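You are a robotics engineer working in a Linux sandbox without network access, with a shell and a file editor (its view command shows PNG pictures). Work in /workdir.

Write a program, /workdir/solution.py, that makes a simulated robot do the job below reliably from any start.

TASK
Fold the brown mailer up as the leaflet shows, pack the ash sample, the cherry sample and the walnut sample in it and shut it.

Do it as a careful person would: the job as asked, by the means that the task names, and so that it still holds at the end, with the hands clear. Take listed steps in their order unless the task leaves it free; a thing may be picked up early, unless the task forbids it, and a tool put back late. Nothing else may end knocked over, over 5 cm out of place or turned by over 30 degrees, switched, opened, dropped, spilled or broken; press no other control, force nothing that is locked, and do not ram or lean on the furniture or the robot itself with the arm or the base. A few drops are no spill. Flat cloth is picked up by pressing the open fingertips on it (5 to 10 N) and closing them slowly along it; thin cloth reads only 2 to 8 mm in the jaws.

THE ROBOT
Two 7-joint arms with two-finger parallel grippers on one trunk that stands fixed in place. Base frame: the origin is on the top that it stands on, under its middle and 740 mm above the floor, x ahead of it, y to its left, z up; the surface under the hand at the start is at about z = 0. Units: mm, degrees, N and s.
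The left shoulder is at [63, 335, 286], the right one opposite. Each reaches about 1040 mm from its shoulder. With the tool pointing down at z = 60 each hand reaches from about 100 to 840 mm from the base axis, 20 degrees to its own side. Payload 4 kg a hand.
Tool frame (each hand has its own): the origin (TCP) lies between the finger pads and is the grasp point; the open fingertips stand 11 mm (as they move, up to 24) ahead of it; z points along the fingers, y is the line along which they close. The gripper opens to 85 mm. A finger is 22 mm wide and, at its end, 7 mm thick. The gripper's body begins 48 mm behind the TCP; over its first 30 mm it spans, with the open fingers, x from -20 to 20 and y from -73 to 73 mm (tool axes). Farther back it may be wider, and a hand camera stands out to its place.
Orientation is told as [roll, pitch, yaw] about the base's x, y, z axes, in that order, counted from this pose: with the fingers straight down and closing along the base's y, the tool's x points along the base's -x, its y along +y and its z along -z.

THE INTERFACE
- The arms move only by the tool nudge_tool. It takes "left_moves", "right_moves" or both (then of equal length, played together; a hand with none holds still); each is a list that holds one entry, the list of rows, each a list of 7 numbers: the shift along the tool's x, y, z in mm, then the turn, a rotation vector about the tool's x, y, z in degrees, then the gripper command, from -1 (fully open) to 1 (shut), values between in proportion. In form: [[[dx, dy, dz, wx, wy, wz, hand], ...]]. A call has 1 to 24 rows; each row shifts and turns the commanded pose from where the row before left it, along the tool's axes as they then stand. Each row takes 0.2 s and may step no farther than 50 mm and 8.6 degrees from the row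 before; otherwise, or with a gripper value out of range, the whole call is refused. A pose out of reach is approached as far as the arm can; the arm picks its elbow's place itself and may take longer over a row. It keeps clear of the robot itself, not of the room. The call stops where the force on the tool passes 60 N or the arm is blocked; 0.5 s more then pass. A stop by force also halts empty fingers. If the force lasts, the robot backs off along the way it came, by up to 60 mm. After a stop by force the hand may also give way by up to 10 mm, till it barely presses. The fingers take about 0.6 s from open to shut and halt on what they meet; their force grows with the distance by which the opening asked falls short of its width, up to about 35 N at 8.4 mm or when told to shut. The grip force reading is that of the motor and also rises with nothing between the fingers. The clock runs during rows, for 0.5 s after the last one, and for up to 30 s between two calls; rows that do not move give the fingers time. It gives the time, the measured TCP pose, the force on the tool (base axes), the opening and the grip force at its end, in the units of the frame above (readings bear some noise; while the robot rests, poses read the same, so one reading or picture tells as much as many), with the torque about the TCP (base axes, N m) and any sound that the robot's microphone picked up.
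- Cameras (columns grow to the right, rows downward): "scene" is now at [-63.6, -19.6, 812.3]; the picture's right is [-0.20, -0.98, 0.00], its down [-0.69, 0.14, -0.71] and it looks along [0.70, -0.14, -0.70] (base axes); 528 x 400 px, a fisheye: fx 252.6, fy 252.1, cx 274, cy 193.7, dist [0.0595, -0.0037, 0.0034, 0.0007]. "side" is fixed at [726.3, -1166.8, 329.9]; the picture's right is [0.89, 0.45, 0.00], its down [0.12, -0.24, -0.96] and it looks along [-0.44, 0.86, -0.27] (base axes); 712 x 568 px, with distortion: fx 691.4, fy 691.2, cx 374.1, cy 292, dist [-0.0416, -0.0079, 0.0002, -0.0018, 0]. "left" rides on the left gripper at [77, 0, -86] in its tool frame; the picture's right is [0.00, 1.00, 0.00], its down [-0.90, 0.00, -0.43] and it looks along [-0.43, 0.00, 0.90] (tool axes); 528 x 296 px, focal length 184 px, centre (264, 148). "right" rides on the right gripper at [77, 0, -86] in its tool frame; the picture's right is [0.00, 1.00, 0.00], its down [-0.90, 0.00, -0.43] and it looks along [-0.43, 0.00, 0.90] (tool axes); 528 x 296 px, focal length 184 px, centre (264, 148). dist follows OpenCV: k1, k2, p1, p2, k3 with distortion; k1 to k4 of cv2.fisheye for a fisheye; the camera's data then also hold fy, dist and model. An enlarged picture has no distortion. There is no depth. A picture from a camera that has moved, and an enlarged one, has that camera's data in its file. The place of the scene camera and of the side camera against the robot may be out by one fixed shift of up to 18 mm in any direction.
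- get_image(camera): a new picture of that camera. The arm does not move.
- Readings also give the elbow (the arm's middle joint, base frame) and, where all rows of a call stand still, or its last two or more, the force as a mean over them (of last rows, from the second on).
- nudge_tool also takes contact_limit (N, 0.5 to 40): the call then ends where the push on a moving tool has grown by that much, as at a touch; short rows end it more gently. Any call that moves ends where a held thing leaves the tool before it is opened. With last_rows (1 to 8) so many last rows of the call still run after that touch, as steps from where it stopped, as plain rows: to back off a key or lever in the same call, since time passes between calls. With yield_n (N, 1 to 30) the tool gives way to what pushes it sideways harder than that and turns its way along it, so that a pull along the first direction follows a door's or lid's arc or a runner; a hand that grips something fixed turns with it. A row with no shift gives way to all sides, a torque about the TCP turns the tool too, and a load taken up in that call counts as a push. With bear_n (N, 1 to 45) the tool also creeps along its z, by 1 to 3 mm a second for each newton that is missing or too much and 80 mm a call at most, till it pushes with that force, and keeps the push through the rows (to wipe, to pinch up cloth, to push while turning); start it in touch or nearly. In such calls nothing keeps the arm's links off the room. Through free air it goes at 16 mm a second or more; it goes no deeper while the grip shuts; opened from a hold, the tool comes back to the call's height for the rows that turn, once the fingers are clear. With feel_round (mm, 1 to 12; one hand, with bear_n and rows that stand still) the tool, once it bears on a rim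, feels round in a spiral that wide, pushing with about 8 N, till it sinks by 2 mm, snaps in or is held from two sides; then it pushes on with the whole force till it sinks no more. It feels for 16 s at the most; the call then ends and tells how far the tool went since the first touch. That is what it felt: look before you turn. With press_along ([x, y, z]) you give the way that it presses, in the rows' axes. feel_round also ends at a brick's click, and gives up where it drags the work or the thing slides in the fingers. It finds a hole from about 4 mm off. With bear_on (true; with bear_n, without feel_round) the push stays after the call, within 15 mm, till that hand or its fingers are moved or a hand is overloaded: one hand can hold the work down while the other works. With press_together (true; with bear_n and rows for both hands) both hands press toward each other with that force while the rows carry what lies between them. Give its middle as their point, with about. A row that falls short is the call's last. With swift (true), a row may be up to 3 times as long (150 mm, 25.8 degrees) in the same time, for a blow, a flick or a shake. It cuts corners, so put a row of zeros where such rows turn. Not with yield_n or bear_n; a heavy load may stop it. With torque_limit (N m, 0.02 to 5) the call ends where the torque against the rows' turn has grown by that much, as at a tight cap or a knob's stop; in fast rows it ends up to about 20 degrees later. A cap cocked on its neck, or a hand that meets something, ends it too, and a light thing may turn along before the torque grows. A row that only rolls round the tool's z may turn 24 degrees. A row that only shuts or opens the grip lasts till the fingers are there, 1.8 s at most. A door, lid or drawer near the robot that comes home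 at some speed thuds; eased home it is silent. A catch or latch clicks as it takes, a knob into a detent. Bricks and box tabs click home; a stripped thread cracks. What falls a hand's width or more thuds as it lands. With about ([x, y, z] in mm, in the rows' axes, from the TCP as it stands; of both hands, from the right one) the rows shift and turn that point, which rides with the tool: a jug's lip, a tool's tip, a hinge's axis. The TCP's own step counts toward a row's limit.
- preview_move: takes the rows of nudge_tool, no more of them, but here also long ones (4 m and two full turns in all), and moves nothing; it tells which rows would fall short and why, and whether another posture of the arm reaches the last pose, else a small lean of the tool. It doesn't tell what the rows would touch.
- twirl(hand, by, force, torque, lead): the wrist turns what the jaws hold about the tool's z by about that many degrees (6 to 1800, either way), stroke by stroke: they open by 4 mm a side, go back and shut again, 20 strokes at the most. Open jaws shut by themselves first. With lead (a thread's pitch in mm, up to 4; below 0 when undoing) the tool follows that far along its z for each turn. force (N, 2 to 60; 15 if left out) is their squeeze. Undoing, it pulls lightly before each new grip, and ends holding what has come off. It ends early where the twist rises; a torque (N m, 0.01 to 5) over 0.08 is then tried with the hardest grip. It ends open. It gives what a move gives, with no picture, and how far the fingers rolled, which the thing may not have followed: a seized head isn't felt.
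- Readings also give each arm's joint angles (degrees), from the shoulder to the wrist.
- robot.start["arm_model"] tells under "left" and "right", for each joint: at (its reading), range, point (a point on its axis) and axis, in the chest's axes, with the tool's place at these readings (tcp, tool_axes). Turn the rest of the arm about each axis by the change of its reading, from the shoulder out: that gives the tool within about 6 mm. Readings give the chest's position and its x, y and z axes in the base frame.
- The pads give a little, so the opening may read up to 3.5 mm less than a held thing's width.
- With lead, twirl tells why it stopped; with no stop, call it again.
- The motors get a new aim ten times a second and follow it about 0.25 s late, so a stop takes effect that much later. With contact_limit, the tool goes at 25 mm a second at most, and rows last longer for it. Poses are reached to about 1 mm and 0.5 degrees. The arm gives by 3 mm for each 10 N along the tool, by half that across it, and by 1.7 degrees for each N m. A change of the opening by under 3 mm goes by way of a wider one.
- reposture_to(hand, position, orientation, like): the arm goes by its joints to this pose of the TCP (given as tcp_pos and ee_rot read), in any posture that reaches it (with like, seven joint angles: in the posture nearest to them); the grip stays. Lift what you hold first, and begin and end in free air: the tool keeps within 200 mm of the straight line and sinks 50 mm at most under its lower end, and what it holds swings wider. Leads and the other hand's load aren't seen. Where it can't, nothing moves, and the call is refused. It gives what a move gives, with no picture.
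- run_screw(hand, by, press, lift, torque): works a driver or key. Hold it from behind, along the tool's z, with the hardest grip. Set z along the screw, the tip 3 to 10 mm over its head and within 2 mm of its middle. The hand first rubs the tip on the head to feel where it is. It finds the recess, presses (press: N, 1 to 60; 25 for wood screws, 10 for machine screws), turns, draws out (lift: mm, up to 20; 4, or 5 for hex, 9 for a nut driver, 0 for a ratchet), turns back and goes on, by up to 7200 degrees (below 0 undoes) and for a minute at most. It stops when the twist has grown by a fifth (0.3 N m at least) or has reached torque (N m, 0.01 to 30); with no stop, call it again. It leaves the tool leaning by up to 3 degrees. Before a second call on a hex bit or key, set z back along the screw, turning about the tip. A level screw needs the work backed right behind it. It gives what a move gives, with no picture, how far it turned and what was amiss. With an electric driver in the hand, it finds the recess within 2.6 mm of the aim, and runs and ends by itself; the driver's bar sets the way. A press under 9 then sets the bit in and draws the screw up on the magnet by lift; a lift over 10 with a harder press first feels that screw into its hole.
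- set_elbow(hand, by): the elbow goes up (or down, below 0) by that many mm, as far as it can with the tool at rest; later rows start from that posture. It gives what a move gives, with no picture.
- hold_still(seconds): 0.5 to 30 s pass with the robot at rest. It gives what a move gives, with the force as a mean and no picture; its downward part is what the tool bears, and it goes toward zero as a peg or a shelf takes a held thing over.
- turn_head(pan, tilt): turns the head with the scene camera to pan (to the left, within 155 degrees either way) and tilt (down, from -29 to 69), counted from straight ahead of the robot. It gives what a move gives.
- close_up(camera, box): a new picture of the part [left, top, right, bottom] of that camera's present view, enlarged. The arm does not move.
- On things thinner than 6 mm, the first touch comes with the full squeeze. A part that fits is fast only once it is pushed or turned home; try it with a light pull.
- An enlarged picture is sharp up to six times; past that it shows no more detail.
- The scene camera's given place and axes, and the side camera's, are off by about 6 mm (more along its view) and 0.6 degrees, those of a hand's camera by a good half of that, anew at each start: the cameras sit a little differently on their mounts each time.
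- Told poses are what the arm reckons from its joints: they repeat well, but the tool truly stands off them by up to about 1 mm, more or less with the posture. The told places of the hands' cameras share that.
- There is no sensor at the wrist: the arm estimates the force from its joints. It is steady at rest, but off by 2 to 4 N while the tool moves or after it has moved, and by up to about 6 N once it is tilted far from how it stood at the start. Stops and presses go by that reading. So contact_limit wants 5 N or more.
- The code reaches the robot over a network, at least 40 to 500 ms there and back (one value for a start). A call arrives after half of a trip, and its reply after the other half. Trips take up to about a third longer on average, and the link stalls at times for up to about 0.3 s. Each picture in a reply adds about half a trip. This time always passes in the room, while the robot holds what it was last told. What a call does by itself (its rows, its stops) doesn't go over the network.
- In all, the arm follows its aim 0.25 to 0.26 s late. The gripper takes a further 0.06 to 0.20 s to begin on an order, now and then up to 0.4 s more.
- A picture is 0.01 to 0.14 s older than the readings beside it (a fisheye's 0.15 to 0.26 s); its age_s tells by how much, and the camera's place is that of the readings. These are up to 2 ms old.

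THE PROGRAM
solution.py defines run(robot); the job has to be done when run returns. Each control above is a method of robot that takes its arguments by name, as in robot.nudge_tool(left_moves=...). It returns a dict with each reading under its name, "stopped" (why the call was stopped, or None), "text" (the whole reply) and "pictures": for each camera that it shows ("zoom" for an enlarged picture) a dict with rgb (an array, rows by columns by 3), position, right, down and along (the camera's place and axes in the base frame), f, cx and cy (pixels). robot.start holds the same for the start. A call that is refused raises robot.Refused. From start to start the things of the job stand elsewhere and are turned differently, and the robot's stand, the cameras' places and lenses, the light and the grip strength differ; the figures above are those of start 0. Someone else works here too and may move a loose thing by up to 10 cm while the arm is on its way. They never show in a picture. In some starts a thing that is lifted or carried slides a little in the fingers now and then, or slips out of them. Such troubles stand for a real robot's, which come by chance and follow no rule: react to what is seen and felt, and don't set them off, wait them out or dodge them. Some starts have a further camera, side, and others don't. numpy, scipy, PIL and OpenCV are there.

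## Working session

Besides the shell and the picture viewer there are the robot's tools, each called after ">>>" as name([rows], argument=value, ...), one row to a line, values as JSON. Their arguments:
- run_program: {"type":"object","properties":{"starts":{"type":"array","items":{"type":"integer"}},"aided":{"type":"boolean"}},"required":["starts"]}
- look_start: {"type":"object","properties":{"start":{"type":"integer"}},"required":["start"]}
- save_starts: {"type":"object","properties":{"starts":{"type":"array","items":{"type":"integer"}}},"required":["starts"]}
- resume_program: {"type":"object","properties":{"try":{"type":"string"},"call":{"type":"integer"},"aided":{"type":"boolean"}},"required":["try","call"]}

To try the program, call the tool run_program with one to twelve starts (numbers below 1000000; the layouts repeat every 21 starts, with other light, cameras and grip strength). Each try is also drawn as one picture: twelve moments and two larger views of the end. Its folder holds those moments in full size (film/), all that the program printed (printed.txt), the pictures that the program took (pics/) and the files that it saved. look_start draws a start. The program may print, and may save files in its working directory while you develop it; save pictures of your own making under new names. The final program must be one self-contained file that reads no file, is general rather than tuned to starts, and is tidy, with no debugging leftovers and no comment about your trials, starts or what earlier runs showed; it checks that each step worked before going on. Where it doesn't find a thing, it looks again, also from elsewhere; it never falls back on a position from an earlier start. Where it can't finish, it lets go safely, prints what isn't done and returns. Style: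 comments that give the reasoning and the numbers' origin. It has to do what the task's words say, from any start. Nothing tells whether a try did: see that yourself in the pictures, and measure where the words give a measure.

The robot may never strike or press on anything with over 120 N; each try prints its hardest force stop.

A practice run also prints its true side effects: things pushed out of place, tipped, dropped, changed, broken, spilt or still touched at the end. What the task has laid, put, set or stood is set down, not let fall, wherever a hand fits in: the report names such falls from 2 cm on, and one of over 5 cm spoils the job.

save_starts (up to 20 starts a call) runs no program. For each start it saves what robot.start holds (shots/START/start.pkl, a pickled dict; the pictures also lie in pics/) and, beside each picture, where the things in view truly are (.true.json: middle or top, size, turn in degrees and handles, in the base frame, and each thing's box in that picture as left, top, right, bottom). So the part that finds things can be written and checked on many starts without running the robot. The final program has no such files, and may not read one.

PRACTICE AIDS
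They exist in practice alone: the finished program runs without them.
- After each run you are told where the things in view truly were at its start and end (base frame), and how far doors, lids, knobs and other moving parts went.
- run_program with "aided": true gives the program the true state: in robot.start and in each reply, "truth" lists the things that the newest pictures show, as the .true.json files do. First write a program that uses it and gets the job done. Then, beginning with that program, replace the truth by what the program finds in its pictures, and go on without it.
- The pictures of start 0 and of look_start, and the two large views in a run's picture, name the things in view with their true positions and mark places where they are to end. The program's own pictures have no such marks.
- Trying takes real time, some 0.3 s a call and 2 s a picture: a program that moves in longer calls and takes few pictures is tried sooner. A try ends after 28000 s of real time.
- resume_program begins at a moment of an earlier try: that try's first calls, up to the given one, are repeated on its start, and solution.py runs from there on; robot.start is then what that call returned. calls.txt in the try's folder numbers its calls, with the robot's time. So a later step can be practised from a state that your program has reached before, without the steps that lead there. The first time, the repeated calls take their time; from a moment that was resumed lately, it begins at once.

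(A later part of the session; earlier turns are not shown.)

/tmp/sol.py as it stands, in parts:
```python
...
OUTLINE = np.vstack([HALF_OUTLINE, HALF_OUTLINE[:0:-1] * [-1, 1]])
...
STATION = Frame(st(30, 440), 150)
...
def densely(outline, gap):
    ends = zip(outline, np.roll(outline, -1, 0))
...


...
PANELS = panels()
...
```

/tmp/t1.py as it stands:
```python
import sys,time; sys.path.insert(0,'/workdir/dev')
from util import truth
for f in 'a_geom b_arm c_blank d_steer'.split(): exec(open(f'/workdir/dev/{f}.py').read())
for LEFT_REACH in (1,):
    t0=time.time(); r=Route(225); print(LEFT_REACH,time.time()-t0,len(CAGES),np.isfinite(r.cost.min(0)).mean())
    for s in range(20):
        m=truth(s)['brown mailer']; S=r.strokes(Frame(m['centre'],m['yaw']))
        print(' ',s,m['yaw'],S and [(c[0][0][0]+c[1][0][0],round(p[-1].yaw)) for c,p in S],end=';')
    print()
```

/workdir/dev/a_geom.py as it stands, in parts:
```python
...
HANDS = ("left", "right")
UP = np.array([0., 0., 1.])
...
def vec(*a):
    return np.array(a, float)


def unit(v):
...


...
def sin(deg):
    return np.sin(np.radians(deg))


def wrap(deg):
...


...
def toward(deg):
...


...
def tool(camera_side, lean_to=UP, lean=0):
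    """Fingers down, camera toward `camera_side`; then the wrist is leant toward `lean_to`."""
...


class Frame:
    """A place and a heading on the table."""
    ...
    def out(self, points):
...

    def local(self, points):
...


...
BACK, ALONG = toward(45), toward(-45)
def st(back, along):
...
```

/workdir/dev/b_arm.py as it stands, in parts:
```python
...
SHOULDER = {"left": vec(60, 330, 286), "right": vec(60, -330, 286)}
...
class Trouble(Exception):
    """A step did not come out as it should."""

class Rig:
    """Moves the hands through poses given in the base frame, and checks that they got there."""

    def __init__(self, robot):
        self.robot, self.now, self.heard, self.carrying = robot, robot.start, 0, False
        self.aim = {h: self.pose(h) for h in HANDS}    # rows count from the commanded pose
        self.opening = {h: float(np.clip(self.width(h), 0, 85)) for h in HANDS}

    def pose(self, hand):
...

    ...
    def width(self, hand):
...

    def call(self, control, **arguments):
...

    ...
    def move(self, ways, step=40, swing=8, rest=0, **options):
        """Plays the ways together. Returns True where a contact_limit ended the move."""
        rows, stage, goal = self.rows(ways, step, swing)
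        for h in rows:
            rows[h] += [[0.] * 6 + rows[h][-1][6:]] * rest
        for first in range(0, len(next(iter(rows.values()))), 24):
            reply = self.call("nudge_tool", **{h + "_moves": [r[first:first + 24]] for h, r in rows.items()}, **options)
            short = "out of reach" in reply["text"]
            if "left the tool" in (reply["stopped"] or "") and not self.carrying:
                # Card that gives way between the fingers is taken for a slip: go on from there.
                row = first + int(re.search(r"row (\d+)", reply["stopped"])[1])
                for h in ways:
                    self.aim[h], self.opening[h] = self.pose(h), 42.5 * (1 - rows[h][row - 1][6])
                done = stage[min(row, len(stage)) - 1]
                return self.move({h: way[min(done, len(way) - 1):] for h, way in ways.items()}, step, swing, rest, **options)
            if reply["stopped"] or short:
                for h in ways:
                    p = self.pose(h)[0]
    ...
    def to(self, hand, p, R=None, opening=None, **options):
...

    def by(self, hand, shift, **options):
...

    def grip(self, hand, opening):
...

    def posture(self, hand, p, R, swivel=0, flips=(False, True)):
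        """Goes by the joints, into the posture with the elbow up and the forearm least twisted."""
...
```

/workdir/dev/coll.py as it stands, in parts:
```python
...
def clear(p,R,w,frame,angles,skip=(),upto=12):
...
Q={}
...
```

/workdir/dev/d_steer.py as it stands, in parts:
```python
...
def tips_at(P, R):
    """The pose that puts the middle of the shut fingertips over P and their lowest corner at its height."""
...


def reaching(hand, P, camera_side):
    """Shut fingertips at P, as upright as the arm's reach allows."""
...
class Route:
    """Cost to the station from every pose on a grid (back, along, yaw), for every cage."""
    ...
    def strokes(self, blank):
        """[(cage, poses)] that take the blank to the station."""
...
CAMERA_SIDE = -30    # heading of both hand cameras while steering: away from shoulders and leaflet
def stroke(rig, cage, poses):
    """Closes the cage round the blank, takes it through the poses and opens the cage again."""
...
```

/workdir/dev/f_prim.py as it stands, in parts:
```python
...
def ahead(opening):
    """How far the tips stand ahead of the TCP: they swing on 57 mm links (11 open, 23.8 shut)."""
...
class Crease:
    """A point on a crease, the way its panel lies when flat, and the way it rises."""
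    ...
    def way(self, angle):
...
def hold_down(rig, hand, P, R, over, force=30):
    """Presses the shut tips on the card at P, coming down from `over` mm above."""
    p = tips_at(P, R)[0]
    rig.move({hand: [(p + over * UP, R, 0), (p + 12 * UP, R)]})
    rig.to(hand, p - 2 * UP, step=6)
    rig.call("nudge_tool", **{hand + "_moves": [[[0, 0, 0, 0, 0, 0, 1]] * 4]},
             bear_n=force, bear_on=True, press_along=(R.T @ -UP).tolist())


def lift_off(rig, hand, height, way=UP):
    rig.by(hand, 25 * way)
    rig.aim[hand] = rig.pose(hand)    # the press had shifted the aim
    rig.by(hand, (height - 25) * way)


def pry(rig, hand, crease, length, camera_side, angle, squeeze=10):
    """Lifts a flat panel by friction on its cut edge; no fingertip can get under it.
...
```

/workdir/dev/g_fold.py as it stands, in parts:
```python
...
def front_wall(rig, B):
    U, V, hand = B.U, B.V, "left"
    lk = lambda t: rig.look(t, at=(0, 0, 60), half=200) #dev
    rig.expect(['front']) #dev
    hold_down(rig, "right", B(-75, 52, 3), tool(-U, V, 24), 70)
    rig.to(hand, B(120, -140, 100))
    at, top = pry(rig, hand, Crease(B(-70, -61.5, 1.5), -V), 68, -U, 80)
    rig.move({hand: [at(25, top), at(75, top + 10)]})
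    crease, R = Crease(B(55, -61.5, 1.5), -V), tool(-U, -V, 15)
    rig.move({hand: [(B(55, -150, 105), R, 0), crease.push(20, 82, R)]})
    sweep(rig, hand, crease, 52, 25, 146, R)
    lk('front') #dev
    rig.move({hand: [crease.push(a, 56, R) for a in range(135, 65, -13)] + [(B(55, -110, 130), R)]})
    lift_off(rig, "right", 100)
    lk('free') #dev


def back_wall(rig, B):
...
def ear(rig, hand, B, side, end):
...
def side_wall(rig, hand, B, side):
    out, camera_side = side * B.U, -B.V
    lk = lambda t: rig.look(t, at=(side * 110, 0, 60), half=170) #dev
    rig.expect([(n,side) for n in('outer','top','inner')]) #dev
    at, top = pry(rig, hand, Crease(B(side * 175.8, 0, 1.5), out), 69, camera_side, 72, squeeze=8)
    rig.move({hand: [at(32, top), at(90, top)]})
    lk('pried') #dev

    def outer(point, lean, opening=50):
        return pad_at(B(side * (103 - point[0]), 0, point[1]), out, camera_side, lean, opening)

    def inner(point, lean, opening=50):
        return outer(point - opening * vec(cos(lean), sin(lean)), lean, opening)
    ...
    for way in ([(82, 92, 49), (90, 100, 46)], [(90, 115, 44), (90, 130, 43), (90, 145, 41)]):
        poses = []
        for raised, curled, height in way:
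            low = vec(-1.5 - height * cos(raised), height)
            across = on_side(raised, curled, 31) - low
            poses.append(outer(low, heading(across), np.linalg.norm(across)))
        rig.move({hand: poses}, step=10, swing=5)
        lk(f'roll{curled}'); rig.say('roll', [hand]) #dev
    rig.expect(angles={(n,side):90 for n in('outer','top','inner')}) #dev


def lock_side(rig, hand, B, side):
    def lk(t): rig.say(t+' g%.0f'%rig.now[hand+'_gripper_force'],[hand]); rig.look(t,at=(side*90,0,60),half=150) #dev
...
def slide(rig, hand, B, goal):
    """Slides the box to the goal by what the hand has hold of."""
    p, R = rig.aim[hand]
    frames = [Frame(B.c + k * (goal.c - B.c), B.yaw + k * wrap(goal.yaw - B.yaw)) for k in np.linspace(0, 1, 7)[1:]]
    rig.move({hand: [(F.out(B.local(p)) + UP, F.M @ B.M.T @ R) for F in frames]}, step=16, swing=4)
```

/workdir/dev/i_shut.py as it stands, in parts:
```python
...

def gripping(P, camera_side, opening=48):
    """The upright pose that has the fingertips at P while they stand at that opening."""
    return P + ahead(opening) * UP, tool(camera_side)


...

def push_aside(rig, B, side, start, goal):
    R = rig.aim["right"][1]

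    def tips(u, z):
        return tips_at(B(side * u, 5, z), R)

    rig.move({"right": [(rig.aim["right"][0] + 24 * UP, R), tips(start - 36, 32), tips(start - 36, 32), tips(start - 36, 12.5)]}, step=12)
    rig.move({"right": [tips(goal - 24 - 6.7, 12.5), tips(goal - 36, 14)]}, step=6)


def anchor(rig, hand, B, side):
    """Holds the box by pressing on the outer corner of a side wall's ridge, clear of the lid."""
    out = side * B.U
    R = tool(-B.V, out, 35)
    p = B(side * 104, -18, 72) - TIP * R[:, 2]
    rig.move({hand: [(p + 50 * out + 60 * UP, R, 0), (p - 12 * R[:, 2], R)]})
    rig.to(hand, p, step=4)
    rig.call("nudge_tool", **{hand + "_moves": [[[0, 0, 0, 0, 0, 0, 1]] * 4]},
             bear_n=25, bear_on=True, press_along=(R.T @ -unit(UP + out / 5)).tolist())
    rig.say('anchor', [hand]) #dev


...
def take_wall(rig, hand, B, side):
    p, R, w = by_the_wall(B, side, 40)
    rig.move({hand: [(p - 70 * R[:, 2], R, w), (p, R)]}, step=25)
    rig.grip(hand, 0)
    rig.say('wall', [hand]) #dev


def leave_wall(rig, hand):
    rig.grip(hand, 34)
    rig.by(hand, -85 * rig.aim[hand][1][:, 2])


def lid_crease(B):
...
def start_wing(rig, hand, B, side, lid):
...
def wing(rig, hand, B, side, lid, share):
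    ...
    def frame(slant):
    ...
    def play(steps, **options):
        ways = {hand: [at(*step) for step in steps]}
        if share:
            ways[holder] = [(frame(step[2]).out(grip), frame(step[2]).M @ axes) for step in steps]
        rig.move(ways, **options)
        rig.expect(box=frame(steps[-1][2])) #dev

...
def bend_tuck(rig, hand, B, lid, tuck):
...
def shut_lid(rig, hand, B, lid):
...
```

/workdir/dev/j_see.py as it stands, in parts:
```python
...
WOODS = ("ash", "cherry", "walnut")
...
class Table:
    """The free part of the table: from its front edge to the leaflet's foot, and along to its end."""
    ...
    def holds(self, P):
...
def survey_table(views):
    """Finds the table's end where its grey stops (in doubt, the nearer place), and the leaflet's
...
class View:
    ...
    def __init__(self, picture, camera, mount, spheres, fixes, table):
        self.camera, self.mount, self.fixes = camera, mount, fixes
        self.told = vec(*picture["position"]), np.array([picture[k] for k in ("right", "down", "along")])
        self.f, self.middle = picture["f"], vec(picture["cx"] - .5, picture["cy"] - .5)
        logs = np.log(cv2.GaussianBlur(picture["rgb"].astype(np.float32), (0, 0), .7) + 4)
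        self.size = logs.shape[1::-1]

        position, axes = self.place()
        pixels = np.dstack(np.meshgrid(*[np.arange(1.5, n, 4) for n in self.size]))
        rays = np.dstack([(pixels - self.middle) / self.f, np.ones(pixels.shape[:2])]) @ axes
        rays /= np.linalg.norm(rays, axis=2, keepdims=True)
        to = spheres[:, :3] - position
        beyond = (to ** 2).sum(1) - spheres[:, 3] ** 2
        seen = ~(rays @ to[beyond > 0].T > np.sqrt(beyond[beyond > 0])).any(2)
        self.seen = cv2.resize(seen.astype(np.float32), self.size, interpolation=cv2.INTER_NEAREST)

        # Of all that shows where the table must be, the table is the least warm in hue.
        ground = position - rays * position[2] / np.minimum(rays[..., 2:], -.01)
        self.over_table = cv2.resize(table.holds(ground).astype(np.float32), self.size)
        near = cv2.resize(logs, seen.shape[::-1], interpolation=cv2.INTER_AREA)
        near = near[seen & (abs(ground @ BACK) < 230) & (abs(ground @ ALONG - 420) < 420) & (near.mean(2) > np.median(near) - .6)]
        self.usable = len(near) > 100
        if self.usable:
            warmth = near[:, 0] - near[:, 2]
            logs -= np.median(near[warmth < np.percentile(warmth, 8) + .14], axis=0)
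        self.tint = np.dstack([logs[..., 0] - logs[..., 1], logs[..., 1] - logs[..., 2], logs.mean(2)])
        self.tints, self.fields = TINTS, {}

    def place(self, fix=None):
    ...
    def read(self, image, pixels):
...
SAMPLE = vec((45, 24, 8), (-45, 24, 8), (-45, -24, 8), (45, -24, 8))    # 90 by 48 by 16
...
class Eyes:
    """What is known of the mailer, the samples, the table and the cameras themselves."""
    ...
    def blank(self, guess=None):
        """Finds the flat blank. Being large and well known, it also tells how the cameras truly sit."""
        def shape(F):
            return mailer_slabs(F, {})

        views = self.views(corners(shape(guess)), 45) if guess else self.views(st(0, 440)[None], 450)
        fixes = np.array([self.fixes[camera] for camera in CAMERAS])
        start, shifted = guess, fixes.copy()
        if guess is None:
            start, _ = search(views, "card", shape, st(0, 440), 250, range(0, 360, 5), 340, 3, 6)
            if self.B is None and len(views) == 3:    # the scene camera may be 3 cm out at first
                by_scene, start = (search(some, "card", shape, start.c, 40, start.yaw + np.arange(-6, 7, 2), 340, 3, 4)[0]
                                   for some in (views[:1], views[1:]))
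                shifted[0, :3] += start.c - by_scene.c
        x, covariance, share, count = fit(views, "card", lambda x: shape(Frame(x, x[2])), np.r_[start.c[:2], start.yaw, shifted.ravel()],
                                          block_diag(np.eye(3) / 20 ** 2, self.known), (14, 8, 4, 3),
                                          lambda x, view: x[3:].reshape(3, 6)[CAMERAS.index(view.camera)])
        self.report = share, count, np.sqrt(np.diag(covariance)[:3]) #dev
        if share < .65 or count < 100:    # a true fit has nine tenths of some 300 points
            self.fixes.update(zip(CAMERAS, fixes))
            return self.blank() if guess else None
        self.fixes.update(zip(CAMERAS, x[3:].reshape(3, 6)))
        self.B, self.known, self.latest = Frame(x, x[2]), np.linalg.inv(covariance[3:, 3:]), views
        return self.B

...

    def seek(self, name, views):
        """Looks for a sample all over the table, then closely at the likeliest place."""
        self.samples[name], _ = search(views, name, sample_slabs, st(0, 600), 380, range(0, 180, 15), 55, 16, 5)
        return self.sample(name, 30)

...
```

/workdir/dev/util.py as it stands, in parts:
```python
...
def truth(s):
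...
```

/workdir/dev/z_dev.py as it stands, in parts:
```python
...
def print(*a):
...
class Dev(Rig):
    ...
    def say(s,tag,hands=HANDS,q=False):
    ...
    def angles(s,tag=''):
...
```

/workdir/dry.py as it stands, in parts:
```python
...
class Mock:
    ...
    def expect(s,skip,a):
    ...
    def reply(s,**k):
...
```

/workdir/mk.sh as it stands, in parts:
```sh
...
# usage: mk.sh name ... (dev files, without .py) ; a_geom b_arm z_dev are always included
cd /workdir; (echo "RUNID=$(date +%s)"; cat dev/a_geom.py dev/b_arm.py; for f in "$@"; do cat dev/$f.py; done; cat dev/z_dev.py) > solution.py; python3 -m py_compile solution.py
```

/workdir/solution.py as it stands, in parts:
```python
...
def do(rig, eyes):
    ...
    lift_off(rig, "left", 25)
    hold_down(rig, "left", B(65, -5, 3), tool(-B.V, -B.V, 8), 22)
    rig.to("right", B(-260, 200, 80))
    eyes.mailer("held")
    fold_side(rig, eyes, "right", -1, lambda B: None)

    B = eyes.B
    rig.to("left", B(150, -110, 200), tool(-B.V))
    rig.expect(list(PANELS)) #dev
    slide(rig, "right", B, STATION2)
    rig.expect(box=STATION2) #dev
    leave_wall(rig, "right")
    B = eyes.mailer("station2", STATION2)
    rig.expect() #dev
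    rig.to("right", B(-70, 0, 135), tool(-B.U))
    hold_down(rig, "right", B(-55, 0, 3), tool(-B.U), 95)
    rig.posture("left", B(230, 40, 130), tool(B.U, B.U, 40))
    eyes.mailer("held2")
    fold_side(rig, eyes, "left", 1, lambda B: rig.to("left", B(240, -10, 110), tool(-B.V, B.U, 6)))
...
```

```bash
cd /workdir && python3 - <<'E'
import re
# ---- arms
s=open('dev/b_arm.py').read()
s=s.replace('''class Rig:''','''class Slip(Trouble):
    """The sample has left the fingers."""


class Rig:''')
s=s.replace('''        self.aim = {h''','''        self.busy = set()    # the hands that hold or touch the mailer between two steps
        self.aim = {h''')
s=s.replace('''            if "left the tool" in (reply["stopped"] or "") and not self.carrying:
''','''            lost = "left the tool" in (reply["stopped"] or "")
            if self.carrying and (lost or self.width("right") < 40):
                self.aim.update((h, self.pose(h)) for h in ways)
                self.carrying = False
                raise Slip("a sample slipped out of the fingers")
            if lost:
''')
open('dev/b_arm.py','w').write(s)
s=open('dev/f_prim.py').read()
s=s.replace('''    p = tips_at(P, R)[0]
    rig.move({hand: [(p + over''','''    if hand in rig.busy:
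        lift_off(rig, hand, 25)
    p = tips_at(P, R)[0]
    rig.move({hand: [(p + over''').replace('''press_along=(R.T @ -UP).tolist())
''','''press_along=(R.T @ -UP).tolist())
    rig.busy.add(hand)
''').replace('''    rig.by(hand, (height - 25) * way)
''','''    rig.by(hand, (height - 25) * way)
    rig.busy.discard(hand)
''')
open('dev/f_prim.py','w').write(s)
s=open('dev/g_fold.py').read()
s=s.replace('''    at, top = pry(rig, hand, Crease(B(side * 175.8''','''    if hand in rig.busy:    # still astride the ears from a try before
        lift_off(rig, hand, 60)
    at, top = pry(rig, hand, Crease(B(side * 175.8''').replace('''    rig.expect(angles={(n,side):90 for n in('outer','top','inner')}) #dev
''','''    rig.busy.add(hand)
    rig.expect(angles={(n,side):90 for n in('outer','top','inner')}) #dev
''')
s=s.replace('''    rig.move({hand: [(F.out(B.local(p)) + UP, F.M @ B.M.T @ R) for F in frames]}, step=16, swing=4)''','''    rig.expect(list(PANELS)) #dev
    rig.move({hand: [(F.out(B.local(p)) + UP, F.M @ B.M.T @ R) for F in frames]}, step=16, swing=4)
    rig.expect(box=goal); rig.expect() #dev''')
open('dev/g_fold.py','w').write(s)
s=open('dev/i_shut.py').read()
a=s.index('def gripping'); b=s.index('def push_aside')
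s=s[:a]+'''def gripping(P, camera_side):
    """The pose that has the fingertips at P while they stand 48 apart, as upright as the reach allows."""
    R = reaching("right", P, camera_side)[1]
    return P - ahead(48) * R[:, 2], R


def lengthwise(sample, like=toward(-30)):
    return max((sample.U, -sample.U), key=lambda d: d @ like)


def grasp(rig, p, R):
    """Comes down the last 35 mm and shuts. True if a sample's width is then in the fingers."""
    rig.move({"right": [(p + 35 * UP, R, 61)]})
    if not rig.to("right", p, step=10, contact_limit=9):
        rig.grip("right", 0)
        rig.carrying = 43 < rig.width("right") < 51
    rig.say('gripped', ['right']) #dev
    if not rig.carrying:
        rig.to("right", rig.aim["right"][0], opening=61, rest=3)
    return rig.carrying


def put_down(rig, place, camera_side, depth, height):
    """Lowers the sample from that height till it touches, and lets go. Returns False, with the
    sample raised again, if it touches higher up than on another sample."""
    p, R = gripping(place + (16 - depth) * UP, camera_side)
    rig.move({"right": [(p + height * UP, R)]}, step=30)
    rig.to("right", p - 2 * UP, step=10, contact_limit=8)
    rig.say('down', ['right']) #dev
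    if rig.pose("right")[0][2] > p[2] + 22:
        rig.to("right", p + height * UP)
        return False
    rig.carrying = False
    rig.to("right", rig.aim["right"][0] + UP / 2, opening=53, rest=3)
    return True


'''+s[b:]
s=s.replace('''    rig.say('anchor', [hand]) #dev''','''    rig.busy.add(hand)
    rig.say('anchor', [hand]) #dev''').replace('''    rig.say('wall', [hand]) #dev''','''    rig.busy.add(hand)
    rig.say('wall', [hand]) #dev''').replace('''    rig.by(hand, -85 * rig.aim[hand][1][:, 2])
''','''    rig.by(hand, -85 * rig.aim[hand][1][:, 2])
    rig.busy.discard(hand)
''').replace('''    lk('free') #dev
    return frame(45)''','''    if share:
        rig.by(hand, 60 * UP)
    lk('free') #dev
    return frame(45)''')
open('dev/i_shut.py','w').write(s)
E
cat > dev/k_job.py <<'E'


# ---------------------------------------------------------------- looking about

# Places and camera headings from which the right hand overlooks the table. Seeing the blank from
# all three, turned by 80 degrees and 25 cm apart, fixes the cameras to within a millimetre.
VANTAGES = ((st(0, 600) + 320 * UP, -30), (st(-60, 640) + 330 * UP, -110), (st(-20, 820) + 300 * UP, -45))


def rise(rig, hands=HANDS):
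    rig.move({h: [(rig.aim[h][0] + max(300 - rig.aim[h][0][2], 0) * UP, rig.aim[h][1], 85)] for h in hands})


def overlook(rig):
    rise(rig)
    for hand, p in (("right", VANTAGES[0][0]), ("left", st(100, 280) + 320 * UP)):
        rig.posture(hand, p, tool(toward(CAMERA_SIDE)))


def visit(rig, vantage):
    rig.to("right", vantage[0], tool(toward(vantage[1])))


def survey(rig, eyes):
    """The first round: the blank, the cameras, the table and the samples."""
    overlook(rig)
    views = []
    for vantage in VANTAGES:
        visit(rig, vantage)
        eyes.blank(eyes.B)
        views += eyes.view("right")
    eyes.table = survey_table(views + eyes.view("left"))
    for name in WOODS:
        find_sample(rig, eyes, name)


def find_blank(rig, eyes, guess):
    if eyes.blank(guess):
        return
    overlook(rig)
    for vantage in VANTAGES:
        visit(rig, vantage)
        if eyes.blank():
            return overlook(rig)
    raise Trouble("the mailer is nowhere to be seen")


def find_sample(rig, eyes, name):
    rise(rig, ["right"])
    for vantage in VANTAGES[::-1]:
        visit(rig, vantage)
        if eyes.seek(name):
            return
    raise Trouble("the %s sample is nowhere to be seen" % name)


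def look(rig, eyes, guess=None, changed=None):
    """The mailer's frame. If it is not made out, the free hands draw back for another look."""
    if not eyes.mailer(guess, changed):
        poses = {h: rig.aim[h] for h in HANDS if h not in rig.busy}
        for hand, (p, R) in poses.items():
            rig.to(hand, p - 60 * R[:, 2])
        if not eyes.mailer(guess, changed):
            raise Trouble("the mailer cannot be made out")
        for hand, (p, R) in poses.items():
            rig.to(hand, p)
    return eyes.B


# ---------------------------------------------------------------- the samples

SAMPLE_RIM = densely(SAMPLE, 12)


def take(rig, eyes, name, depth):
    """Picks a sample off the table, with the fingertips `depth` below its top. Someone may move
    it at any time, so it is looked at from 150 above and once more from 35."""
    height, facing = 150, lengthwise(eyes.samples[name])
    for _ in range(14):
        S = eyes.samples[name]
        facing = lengthwise(S) if height > 35 else lengthwise(S, facing)
        p, R = gripping(S(0, 0, 16 - depth), facing)
        rig.move({"right": [(p + height * UP, R, 85)]})
        seen = eyes.sample(name, 130 if height > 35 else 40)
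        if not seen:
            if height > 35:
                find_sample(rig, eyes, name)
            height = 150
        elif np.linalg.norm(seen.c - S.c) > 15 or abs(seen.V @ facing) > sin(10):
            continue
        elif height > 35:
            height = 35
        elif grasp(rig, *gripping(seen(0, 0, 16 - depth), lengthwise(seen, facing))):
            return
        else:
            rig.to("right", p + 35 * UP)
    raise Trouble("the %s sample could not be picked up" % name)


def gap(frame, half, points):
    """Distance from a rectangle on the table to the nearest of the points."""
    return np.linalg.norm(np.maximum(abs(frame.local(points)[:, :2]) - half, 0), axis=1).min()


def in_the_work(S):
    """Whether a sample lies where the mailer or the hands come down to the table at the stations."""
    rim = S.out(SAMPLE_RIM)
    return (rim @ ALONG < np.interp(rim @ BACK, (-175, -155, -35, -15), (610, 650, 660, 770))).any()


def parking_plan(samples, swept, table):
    """{name: place} for the samples that are in the way."""
    def crowded(A, B):    # 14 by 50: the open fingers
        return min(gap(P, half, Q.out(SAMPLE_RIM)) for P, Q in ((A, B), (B, A)) for half in ((55, 34), (14, 50))) == 0

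    spots = [Frame(st(back, along), yaw) for back in range(-230, 170, 10)
             for along in np.arange(table.end - 36, 630, -10) for yaw in (-45, 45)]
    spots = [S for S in spots if not in_the_work(Frame(S.c - 4 * ALONG + 4 * BACK, S.yaw))    # 4: to spare
             and np.linalg.norm((S.c - SHOULDER["right"])[:2]) < 680 and (S.out(SAMPLE) @ BACK).min() > table.front + 17]
    dear = np.array([15 * max(25 - gap(S, (45, 24), swept), 0) + 3 * max(S.c @ ALONG + 80 - table.end, 0) for S in spots])
    for pull in (0, 10):    # the nearest places, or, on a short table, packed into its front corner
        places, plan = dict(samples), {}
        for name in sorted(samples, key=lambda n: samples[n].c @ (BACK - ALONG)):
            if in_the_work(samples[name]) or gap(samples[name], (45, 24), swept) < 18:
                cost = dear + [np.linalg.norm(S.c - samples[name].c) + pull * S.c @ (BACK - ALONG) for S in spots]
                plan[name] = next((spots[i] for i in cost.argsort()
                                   if not any(crowded(spots[i], places[n]) for n in places if n != name)), None)
                places[name] = plan[name] or samples[name]
        if all(plan.values()):
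            return {name: spot for name, spot in plan.items() if np.linalg.norm(spot.c - samples[name].c) > 6
                    or abs(spot.V @ samples[name].U) > sin(8)}
    raise Trouble("there is no room to lay the samples aside")


def lay_aside(rig, eyes, name, spot):
    take(rig, eyes, name, 11)
    try:
        rig.by("right", 26 * UP, step=25)    # just over the other samples
        if not put_down(rig, spot.c, lengthwise(spot), 11, 26):
            raise Trouble("there is something where the %s sample was to lie" % name)
    except Slip:
        spot = Frame(rig.pose("right")[0], spot.yaw)
    rig.move({"right": [(rig.aim["right"][0] + 30 * UP, rig.aim["right"][1], 61), (rig.aim["right"][0] + 140 * UP, rig.aim["right"][1], 85)]})
    eyes.samples[name] = spot
    if not eyes.sample(name, 100):
        find_sample(rig, eyes, name)


def clear_the_way(rig, eyes):
    """Lays aside the samples that the blank would sweep or the work would cover."""
    outline = densely(np.c_[OUTLINE, np.zeros(len(OUTLINE))], 30)
    swept = np.vstack([pose.out(outline) for _, poses in Route(eyes.table.leaflet).strokes(eyes.B) for pose in poses])
    for _ in range(7):
        plan = parking_plan(eyes.samples, swept, eyes.table)
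        if not plan:
            return
        lay_aside(rig, eyes, *next(iter(plan.items())))


def lies_well(B, S):
    """Whether a sample in the box leaves room for the wings beside it and the tuck before it."""
    u, v, _ = B.local(S.out(SAMPLE)).T
    return abs(u).max() < 88 and v.min() > -51


def pack(rig, eyes, name, u, depth):
    """Lays a sample in the box, with its length from front to back and its middle at u.
    The open hand fits between the walls only within 26 of the middle; from there it pushes."""
    side, within = np.sign(u), None
    for _ in range(5):
        B = eyes.B
        beside, R = B(-240, 0), tool(toward(-10))
        try:
            if within is None:
                rig.to("right", beside + 170 * UP, R)
                take(rig, eyes, name, depth)
                rig.by("right", 30 * UP, step=25)    # carried low as far as the box
                rig.move({"right": [(beside + 57 * UP, R), (beside + 135 * UP, R)]}, step=30)
            else:    # it fell in, or lies badly: it is picked up again
                p, R = gripping(within(0, 0, 19 - depth), lengthwise(within, -B.V))
                rig.move({"right": [(p + 110 * UP, R, 61)]})
                if not grasp(rig, p, R):
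                    raise Slip()
                rig.to("right", p + 105 * UP, step=25)
            p, R = gripping(B(side * 26, 5, 19 - depth), -B.V)
            rig.move({"right": [(p + 105 * UP, R)]}, step=30)
            B = look(rig, eyes)
            if not put_down(rig, B(side * 26, 5, 3), -B.V, depth, 105):
                rig.to("right", beside + 135 * UP, tool(toward(-10)), step=30)    # it has slid in the fingers
                put_down(rig, eyes.samples[name].c, lengthwise(eyes.samples[name]), depth, 105)
                raise Slip()
            if u:
                push_aside(rig, B, side, 26, abs(u))
            placed = True
        except Slip:
            placed = False
        p, R = rig.aim["right"]
        rig.move({"right": [(p + max(150 - p[2], 0) * UP, R)] + [(beside + 170 * UP, tool(toward(-10)))] * int(B.local(p)[0] < -240)
                  + [(B(0, 0, 170), tool(-B.V), 85)]})
        B = look(rig, eyes)
        within = eyes.contents().get(name)
        if within and (placed and lies_well(B, within) or abs(B.local(within.c)[0]) > 36):
            return
    raise Trouble("the %s sample could not be packed" % name)


# ---------------------------------------------------------------- the job

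# The mailer is slid from one place to the next, for each step to be in reach of both hands.
SIDE_STATION = Frame(st(22, 557), 119)
PACK_STATION = Frame(st(45, 480), 119)
WING_STATION = Frame(st(-35, 535), 42)
LID_STATION = Frame(st(30, 620), 90)


def near(B, goal, mm, degrees):
    return np.linalg.norm(B.c - goal.c) < mm and abs(wrap(B.yaw - goal.yaw)) < degrees


def steer(rig, eyes):
    """Brings the flat blank to its station, one stroke at a time."""
    route = Route(eyes.table.leaflet, [S.c for S in eyes.samples.values()])
    for _ in range(12):
        if near(eyes.B, STATION, 12, 4):
            overlook(rig)
            find_blank(rig, eyes, eyes.B)
            if near(eyes.B, STATION, 15, 5):
                return
        cage, poses = route.strokes(eyes.B)[0]
        stroke(rig, cage, poses)
        find_blank(rig, eyes, poses[-1])
    raise Trouble("the blank could not be steered into place")


def fold(rig, eyes, step, result, least):
    """Does a step till the first panel of `result`, the angles that it leaves once the card has
    sprung back, is seen to stand at `least` degrees or more."""
    panel = next(iter(result))
    for _ in range(3):
        look(rig, eyes, step(eyes.B), result)
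        if eyes.angles[panel] >= least:
            return eyes.B
    raise Trouble("the %s would not fold" % (panel if isinstance(panel, str) else panel[0]))


def shift(rig, eyes, hand, side, goal):
    """Slides the box to the goal by a side wall, which that hand then still holds."""
    for _ in range(3):
        if hand not in rig.busy:
            take_wall(rig, hand, look(rig, eyes), side)
        if 5 < rig.width(hand) < 14:    # the double wall reads 9.3
            slide(rig, hand, look(rig, eyes), goal)
            if near(look(rig, eyes, goal), goal, 15, 6):
                return eyes.B
        leave_wall(rig, hand)
    raise Trouble("the box could not be slid along")


def raise_walls(rig, eyes):
    def front(B):
        if not near(B, STATION, 25, 8):
            overlook(rig)
            steer(rig, eyes)
            B = eyes.B
        rig.move({"right": [(B(-75, 120, 110), tool(-B.U), 0)]})
        front_wall(rig, B)

    fold(rig, eyes, front, {"front": 85, ("front ear", 1): -7, ("front ear", -1): -7}, 68)
    fold(rig, eyes, lambda B: back_wall(rig, B), {"back": 83, "lid": -39, "tuck": 24, ("back ear", 1): -26, ("back ear", -1): -26}, 68)


def close_side(rig, eyes, hand, side):
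    """Ears in, the side wall up, over and down, and its tabs into the slots; the other hand holds the base."""
    look(rig, eyes)
    for end, wall in ((1, "back"), (-1, "front")):
        # An ear that is bent in pulls its wall out by 5 degrees, unless the other side holds it.
        result = {(wall + " ear", side): 90, wall: eyes.angles[wall] - 5 * (side < 0)}
        B = fold(rig, eyes, lambda B: ear(rig, hand, B, side, end), result, 60)
    if side > 0:    # the left hand comes round to the pose for prying
        rig.to(hand, B(240, -10, 110), tool(-B.V, B.U, 6))
    B = fold(rig, eyes, lambda B: side_wall(rig, hand, B, side), {("outer", side): 90, ("top", side): 10, ("inner", side): 127}, 70)
    lock_side(rig, hand, B, side)
    eyes.angles.update({("outer", side): 90, ("top", side): 85, ("inner", side): 95, "front": 84.5, "back": 84.5})
    rig.grip(hand, 0)
    lift_off(rig, HANDS[hand == "left"], 110)


def close_sides(rig, eyes):
    B = eyes.B
    hold_down(rig, "left", B(65, -5, 3), tool(-B.V, -B.V, 8), 22)
    rig.to("right", B(-260, 200, 80))
    close_side(rig, eyes, "right", -1)
    rig.to("left", B(150, -110, 200), tool(-B.V))
    shift(rig, eyes, "right", -1, SIDE_STATION)
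    leave_wall(rig, "right")

    B = look(rig, eyes)
    rig.to("right", B(-70, 0, 135), tool(-B.U))
    hold_down(rig, "right", B(-55, 0, 3), tool(-B.U), 95)
    rig.posture("left", B(230, 40, 130), tool(B.U, B.U, 40))
    close_side(rig, eyes, "left", 1)
    rig.to("right", B(-170, 0, 200), tool(-B.V))
    B = shift(rig, eyes, "left", 1, PACK_STATION)
    leave_wall(rig, "left")
    rig.to("left", B(230, -40, 170), tool(-B.V))
    look(rig, eyes)


def pack_all(rig, eyes):
    # The middle one comes last. It is held higher up, so that the fingers stay clear of the others.
    for name, u, depth in (("ash", 54, 11), ("cherry", -54, 11), ("walnut", 0, 8)):
        pack(rig, eyes, name, u, depth)
    missing = set(WOODS) - set(eyes.contents())
    if missing:
        print("Not clearly seen in the box any more:", ", ".join(sorted(missing)))


def lid_angle(eyes):
    return eyes.angles["back"] + eyes.angles["lid"]


def bend_wing(rig, eyes, hand, side, lid, share):
    look(rig, eyes)
    fold(rig, eyes, lambda B: start_wing(rig, hand, B, side, lid_angle(eyes)), {("wing", side): 51, "lid": lid}, 33)
    return fold(rig, eyes, lambda B: wing(rig, hand, B, side, lid_angle(eyes), share), {("wing", side): 90, "lid": -8}, 78)


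def bend_wings(rig, eyes):
    B = eyes.B
    rig.move({"right": [(B(-240, 0, 170), tool(toward(-10))), (SIDE_STATION(-200, 100, 280), tool(-B.U, B.V, 20))]})
    rig.to("left", B(130, -60, 170))
    shift(rig, eyes, "left", 1, SIDE_STATION)
    B = bend_wing(rig, eyes, "right", -1, -38, 0)
    leave_wall(rig, "left")
    rig.to("left", B(200, -40, 200), tool(-B.V))
    rig.to("right", B(-190, -40, 170), tool(-B.V))
    B = shift(rig, eyes, "right", -1, WING_STATION)
    rig.posture("left", B(160, 130, 290), tool(B.U, B.U + B.V, 20), 10)
    bend_wing(rig, eyes, "left", 1, -15, 1)


def shut(rig, eyes):
    B = shift(rig, eyes, "right", -1, LID_STATION)
    leave_wall(rig, "right")
    rig.move({"right": [(B(-130, -60, 330), tool(-B.V)), (B(-60, 30, 340), tool(-B.U))]})
    rig.posture("left", B(200, -18, 180), tool(-B.V, B.U, 35), 10)
    anchor(rig, "left", look(rig, eyes), 1)
    look(rig, eyes)
    fold(rig, eyes, lambda B: bend_tuck(rig, "right", B, lid_angle(eyes), eyes.angles["tuck"]), {"tuck": 53, "lid": -20}, 42)
    B = fold(rig, eyes, lambda B: shut_lid(rig, "right", B, lid_angle(eyes)), {"lid": 95, "tuck": 84}, 86)
    lift_off(rig, "left", 120, unit(UP + B.U))
    rig.call("hold_still", seconds=5)
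    look(rig, eyes)
    if eyes.angles["lid"] < 86:
        raise Trouble("the lid has sprung open again")


def bring_into_place(rig, eyes):
    survey(rig, eyes)
    if eyes.B is None:
        find_blank(rig, eyes, None)
    clear_the_way(rig, eyes)
    overlook(rig)
    find_blank(rig, eyes, eyes.B)
    steer(rig, eyes)


STAGES = (("bringing the blank into place", bring_into_place), ("raising the front and back walls", raise_walls),
          ("closing the sides", close_sides), ("packing the samples", pack_all),
          ("bending the lid's wings", bend_wings), ("shutting the lid", shut))


def let_go(rig):
    """Sets down what is carried, opens the fingers a little and draws both hands back."""
    for hand in HANDS:
        try:
            p, R = rig.aim[hand] = rig.pose(hand)
            if hand == "right" and rig.carrying:
                rig.to(hand, p * [1, 1, 0] + 22 * UP, step=20, contact_limit=8)
                rig.carrying = False
            rig.grip(hand, min(max(rig.width(hand), 0) + 12, 85))
            rig.by(hand, -70 * R[:, 2], step=15)
            rig.by(hand, max(260 - rig.aim[hand][0][2], 0) * UP, step=25)
        except (Trouble, rig.robot.Refused) as trouble:
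            print("While letting go:", trouble)


def do(rig, eyes):
    for done, (_, stage) in enumerate(STAGES):
        try:
            stage(rig, eyes)
        except (Trouble, rig.robot.Refused) as trouble:
            print(traceback.format_exc()[-1200:]) #dev
            print("Stopped: %s. Not done: %s." % (trouble, "; ".join(what for what, _ in STAGES[done:])))
            return let_go(rig)
    print("The mailer is folded, packed and shut.")
E
python3 - <<'E'
s=open('/workdir/dev/j_see.py').read()
s=s.replace('''    def seek(self, name, views):
        """Looks for a sample all over the table, then closely at the likeliest place."""
''','''    def seek(self, name):
        """Looks for a sample all over the table, then closely at the likeliest place."""
        views = self.view("right") + self.view("scene", st(0, 600)[None], 300)
''').replace("self.B, self.known, self.latest = Frame(x, x[2]), np.linalg.inv(covariance[3:, 3:]), views","self.B, self.known = Frame(x, x[2]), np.linalg.inv(covariance[3:, 3:])")
s=s.replace("near[seen & (abs(ground @ BACK) < 230) & (abs(ground @ ALONG - 420) < 420) & (near.mean(2) > np.median(near) - .6)]","near[seen & table.holds(ground) & (ground @ BACK < 230) & (near.mean(2) > np.median(near) - .6)]")
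open('/workdir/dev/j_see.py','w').write(s)
E
cat > dev/y_stub.py <<'E'


import pickle, os, time, sys
NAMES={'front':'front wall','back':'back wall','lid':'lid','tuck':'tuck flap'}
for _sd,_n in((1,'right'),(-1,'left')):
    for _a,_b in(('front ear','front ear'),('back ear','back ear'),('wing','lid wing'),('outer','outer wall'),('top','wall top'),('inner','inner wall')): NAMES[_a,_sd]=_n+' '+_b
def short(k): return k[:3] if isinstance(k,str) else '-+'[k[1]>0]+''.join(w[:2] for w in k[0].split())
def caller():
    f=sys._getframe(2); n=[]
    while f and len(n)<2:
        if f.f_code.co_name not in('look','fold','<lambda>','find_blank'): n.append(f.f_code.co_name)
        f=f.f_back
    return n[0]
class Spy(Eyes):
    k=0
    def dump(s,tag,**more):
        b=s.rig; s.k+=1
        pickle.dump(dict(pics=b.kept[:],truth=dict(b.truth),B=s.B and (s.B.c,s.B.yaw),angles=dict(s.angles),fixes=dict(s.fixes),table=vars(s.table),**more),open(f'v{s.k:03d}_{tag}.pkl','wb')); b.kept.clear()
    def tell(s,tag,B,changed=()):
        b=s.rig; t=b.truth.get('brown mailer'); o=f"{tag} #{b.ncall} t{b.now['clock']:.0f} q{s.report[0]:.2f}/{s.report[1]}"
        if B is None: return print(o,'LOST')
        o+=f' at {B.c@BACK:.0f} {B.c@ALONG:.0f} {B.yaw:.1f} '+' '.join(f'{short(k)}={s.angles[k]:.0f}' for k in changed)
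        if t:
            T=Frame(t['centre'],t['yaw']); d=T.local(B.c); o+=f' | err {d[0]:.1f} {d[1]:.1f} {wrap(B.yaw-T.yaw):.1f} '
            o+=' '.join(f"{short(k)}:{b.truth['brown mailer '+n]['now']:.0f}" for k,n in NAMES.items() if 'brown mailer '+n in b.truth and 'brown mailer '+n in b.fresh and (k in changed or abs(b.truth['brown mailer '+n]['now']-s.angles.get(k,0))>4.5))
        b.B=B; print(o)
    def blank(s,guess=None):
        B=super().blank(guess); s.tell(caller(),B); s.dump('blank',guess=guess and (guess.c,guess.yaw)); return B
    def mailer(s,guess=None,changed=None):
        g=guess or s.B; before=dict(s.angles); B=super().mailer(guess,changed); s.tell(caller(),B,changed or ()); s.dump('mailer',guess=(g.c,g.yaw),changed=changed,before=before); return B
    def sample(s,n,reach):
        was=s.samples[n]; S=super().sample(n,reach); t=s.rig.truth.get(n+' sample')
        print('   sample',n,f'#{s.rig.ncall}',S and f'{S.c@BACK:.0f} {S.c@ALONG:.0f} {S.yaw:.0f} off {np.linalg.norm(S.c-was.c):.0f}',(S and t and 'err %.1f'%np.linalg.norm(S.c[:2]-t['centre'][:2])) or ''); s.dump('sample_'+n,was=was.c,reach=reach); return S
    def contents(s):
        c=super().contents(); print('   contents',{n:s.B.local(S.c)[:2].round().tolist()+[round((S.yaw-s.B.yaw)%180)] for n,S in c.items()},[s.B.local(s.rig.truth[n+' sample']['centre']).round().tolist() for n in c if n+' sample' in s.rig.truth]); s.dump('contents'); return c
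class Stub(Eyes):
    inside={}
    def true(s,n): t=s.rig.robot.tr[n]; return Frame(t['centre'],t['yaw'])
    def view(s,*a): return []
    def blank(s,guess=None): return s.mailer(guess or s.true('brown mailer'))
    def mailer(s,guess=None,changed=None):
        s.B=guess or s.B; s.rig.expect(box=s.B); s.angles={**s.angles,**(changed or {})}; s.rig.say(caller(),q=True); return s.B
    def seek(s,n): s.samples[n]=s.true(n+' sample'); return s.samples[n]
    def sample(s,n,reach): print('sample',n,round(s.samples[n].c@BACK),round(s.samples[n].c@ALONG)); return s.samples[n]
    def contents(s): return {n:Frame(s.B(u,5),s.B.yaw+90) for n,u in zip(WOODS,(54,-54,0))}
def main(b):
    b.look=lambda *a,**k:None
    if type(b.robot).__name__=='Mock':
        globals()['survey_table']=lambda v:Table(225,float(os.environ.get('END',955)))
        b.width=lambda h:48 if h=='right' and (b.carrying or sys._getframe(1).f_code.co_name=='grasp') else 9.3 if sys._getframe(1).f_code.co_name=='shift' else Rig.width(b,h)
        return do(b,Stub(b))
    e=Spy(b); do(b,e); print('table',vars(e.table),'fixes',{k:v.round(1).tolist() for k,v in e.fixes.items()})
E
cat > all.sh <<'E'
#!/bin/bash
cd /workdir; ./mk.sh c_blank h_model d_steer f_prim g_fold i_shut j_see k_job y_stub
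E
chmod +x all.sh; ./all.sh; for s in 17 9; do timeout 280 python3 dry.py $s | tail -15 | cut -c1-200 & done; wait
```

```text
DRY call 169 left margin 2 err 4 elbow s 69 [ 386. -313.   -4.] [  74.   90.   -3.    4.   30.   93. -104.] wrist dist 740
DRY call 170 left margin 2 err 6 elbow s 70 [ 387. -315.  -10.] [  74.   90.   -3.    4.   30.   92. -104.] wrist dist 743
DRY call 171 left margin 2 err 8 elbow s 70 [ 388. -318.  -16.] [  74.   91.   -3.    4.   30.   91. -104.] wrist dist 747
DRY call 173 left margin 2 err 1 elbow s 69 [ 383. -308.  -20.] [  74.   91.   -3.    4.   30.   92. -104.] wrist dist 736
DRY call 174 left margin 2 err 1 elbow s 69 [ 383. -309.  -22.] [  74.   91.   -3.    4.   30.   92. -104.] wrist dist 737
DRY call 175 left margin 2 err 2 elbow s 69 [ 384. -310.  -28.] [  74.   92.   -3.    4.   30.   91. -104.] wrist dist 738
DRY call 176 left margin 2 err 3 elbow s 69 [ 384. -310.  -34.] [  74.   92.   -3.    4.   30.   91. -105.] wrist dist 739
DRY call 177 left margin 2 err 4 elbow s 69 [ 384. -311.  -40.] [  74.   93.   -3.    4.   30.   90. -105.] wrist dist 740
DRY call 178 left margin 2 err 5 elbow s 69 [ 385. -312.  -46.] [  74.   93.   -3.    4.   30.   90. -105.] wrist dist 742
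DRY call 179 left margin 2 err 6 elbow s 70 [ 385. -313.  -52.] [  74.   93.   -3.    4.   30.   89. -105.] wrist dist 743
DRY call 180 left margin 2 err 7 elbow s 70 [ 386. -314.  -58.] [  74.   94.   -3.    4.   30.   89. -105.] wrist dist 745
DRY call 181 left margin 2 err 8 elbow s 70 [ 386. -315.  -64.] [  74.   94.   -3.    4.   30.   88. -106.] wrist dist 746
DRY call 183 left margin 2 err 8 elbow s 70 [ 386. -314.  -63.] [  74.   94.   -3.    4.   30.   88. -106.] wrist dist 746
ok
calls 300 clock 606 elbow s max 329
DRY call 193 left margin 2 err 4 elbow s 69 [ 386. -313.   -4.] [  74.   90.   -3.    4.   30.   93. -104.] wrist dist 740
DRY call 194 left margin 2 err 6 elbow s 70 [ 387. -315.  -10.] [  74.   90.   -3.    4.   30.   92. -104.] wrist dist 743
DRY call 195 left margin 2 err 8 elbow s 70 [ 388. -318.  -16.] [  74.   91.   -3.    4.   30.   91. -104.] wrist dist 747
DRY call 197 left margin 2 err 1 elbow s 69 [ 383. -308.  -20.] [  74.   91.   -3.    4.   30.   92. -104.] wrist dist 736
DRY call 198 left margin 2 err 1 elbow s 69 [ 383. -309.  -22.] [  74.   91.   -3.    4.   30.   92. -104.] wrist dist 737
DRY call 199 left margin 2 err 2 elbow s 69 [ 384. -310.  -28.] [  74.   92.   -3.    4.   30.   91. -104.] wrist dist 738
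DRY call 200 left margin 2 err 3 elbow s 69 [ 384. -310.  -34.] [  74.   92.   -3.    4.   30.   91. -105.] wrist dist 739
DRY call 201 left margin 2 err 4 elbow s 69 [ 384. -311.  -40.] [  74.   93.   -3.    4.   30.   90. -105.] wrist dist 740
DRY call 202 left margin 2 err 5 elbow s 69 [ 385. -312.  -46.] [  74.   93.   -3.    4.   30.   90. -105.] wrist dist 742
DRY call 203 left margin 2 err 6 elbow s 70 [ 385. -313.  -52.] [  74.   93.   -3.    4.   30.   89. -105.] wrist dist 743
DRY call 204 left margin 2 err 7 elbow s 70 [ 386. -314.  -58.] [  74.   94.   -3.    4.   30.   89. -105.] wrist dist 745
DRY call 205 left margin 2 err 8 elbow s 70 [ 386. -315.  -64.] [  74.   94.   -3.    4.   30.   88. -106.] wrist dist 746
DRY call 207 left margin 2 err 8 elbow s 70 [ 386. -314.  -63.] [  74.   94.   -3.    4.   30.   88. -106.] wrist dist 746
ok
calls 324 clock 644 elbow s max 345
```

```bash
cd /workdir && python3 - <<'E'
s=open('dev/y_stub.py').read()
s=s.replace("        return do(b,Stub(b))","        b.force=lambda h:vec(0,0,(37-b.aim[h][0][2])*(1.3 if h=='left' else 3))\n        return do(b,Stub(b))")
open('dev/y_stub.py','w').write(s)
s=open('dev/k_job.py').read()
s=s.replace("SIDE_STATION = Frame(st(22, 557), 119)\n","SIDE_STATION = Frame(st(25, 540), 119)\n").replace("WING_STATION = Frame(st(-35, 535), 42)","WING_STATIONS = {-1: Frame(st(22, 557), 119), 1: Frame(st(-35, 535), 42)}")
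s=s.replace("(SIDE_STATION(-200, 100, 280)","(WING_STATIONS[-1](-200, 100, 280)").replace('''shift(rig, eyes, "left", 1, SIDE_STATION)''','''shift(rig, eyes, "left", 1, WING_STATIONS[-1])''').replace('''"right", -1, WING_STATION)''','''"right", -1, WING_STATIONS[1])''')
open('dev/k_job.py','w').write(s)
E
./all.sh; (timeout 280 python3 dry.py 9 | tail -8 | cut -c1-200) & (V=1 R=1 timeout 500 python3 dry.py 17 > /tmp/d17.txt; tail -2 /tmp/d17.txt | cut -c1-600;  grep -n "close_side\|shift" /tmp/d17.txt | cut -c1-30 | tr '\n' ';') ; wait
```

```text
DRY call 3 left margin 23 err 0 elbow s 345 [543.  -1. 319.] [ 30.  41. -11.  46.   7.  94. 142.] wrist dist 679
DRY call 146 left margin 26 err 0 elbow s 336 [ 343. -302.   38.] [  36.   60.  -37.   86.   19.   13. -149.] wrist dist 542
DRY call 148 left margin 25 err 0 elbow s 335 [ 343. -299.   38.] [  36.   60.  -36.   88.   19.   10. -150.] wrist dist 534
ok
calls 299 clock 596 elbow s max 345
calls 275 clock 558 elbow s max 336
WORST (joint+20, wall-30) right joint 26 #21; left leaflet 27 #34; hand hand 6 #39; right leaflet 34 #78; left joint 29 #127; left wall 15 #124; left mast 21 #128; left arm right 33 #146
8:edge give 0.0 shift -30.0 #3;12:edge give 0.0 shift -21.0 #;16:close_side #71 t144 l 65.0 ;18:close_side #77 t158 l 65.0 ;20:close_side #84 t175 l 65.0 ;21:edge give -0.0 shift -24.0 ;25:close_side #97 t205 l 65.0 ;34:shift #110 t228 l 150.0 -11;35:shift #111 t231 l 282.7 5.7;36:close_sides #113 t233 l 282;37:close_side #118 t246 l 230.;39:close_side #124 t259 l 222.;41:close_side #131 t276 l 222.;42:edge give 0.0 shift -24.0 #;46:close_side #145 t307 l 96.9;60:shift #163 t340 l 98.5 6.2 ;61:shift #164 t342 l 98.5 6.2 ;62:close_sides #167 t346 l 230;81:shift #212 t424 l 130.0 -60;83:shift #214 t427 l 99.4 -35.;84:shift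 #215 t429 l 99.4 -35.;95:shift #231 t464 l 200.0 -40;97:shift #233 t467 l 200.0 -40;98:shift #234 t473 l 142.0 166;109:shift #248 t508 l 204.5 10;110:shift #249 t511 l 237.0 37;
```

```bash
cd /workdir && sed -i 's/SIDE_STATION = Frame(st(25, 540), 119)/SIDE_STATION = Frame(st(19, 541), 119)/' dev/k_job.py && ./all.sh && timeout 280 python3 dry.py 17 | tail -3 | cut -c1-200
```

```text
ok
calls 275 clock 558 elbow s max 328
```

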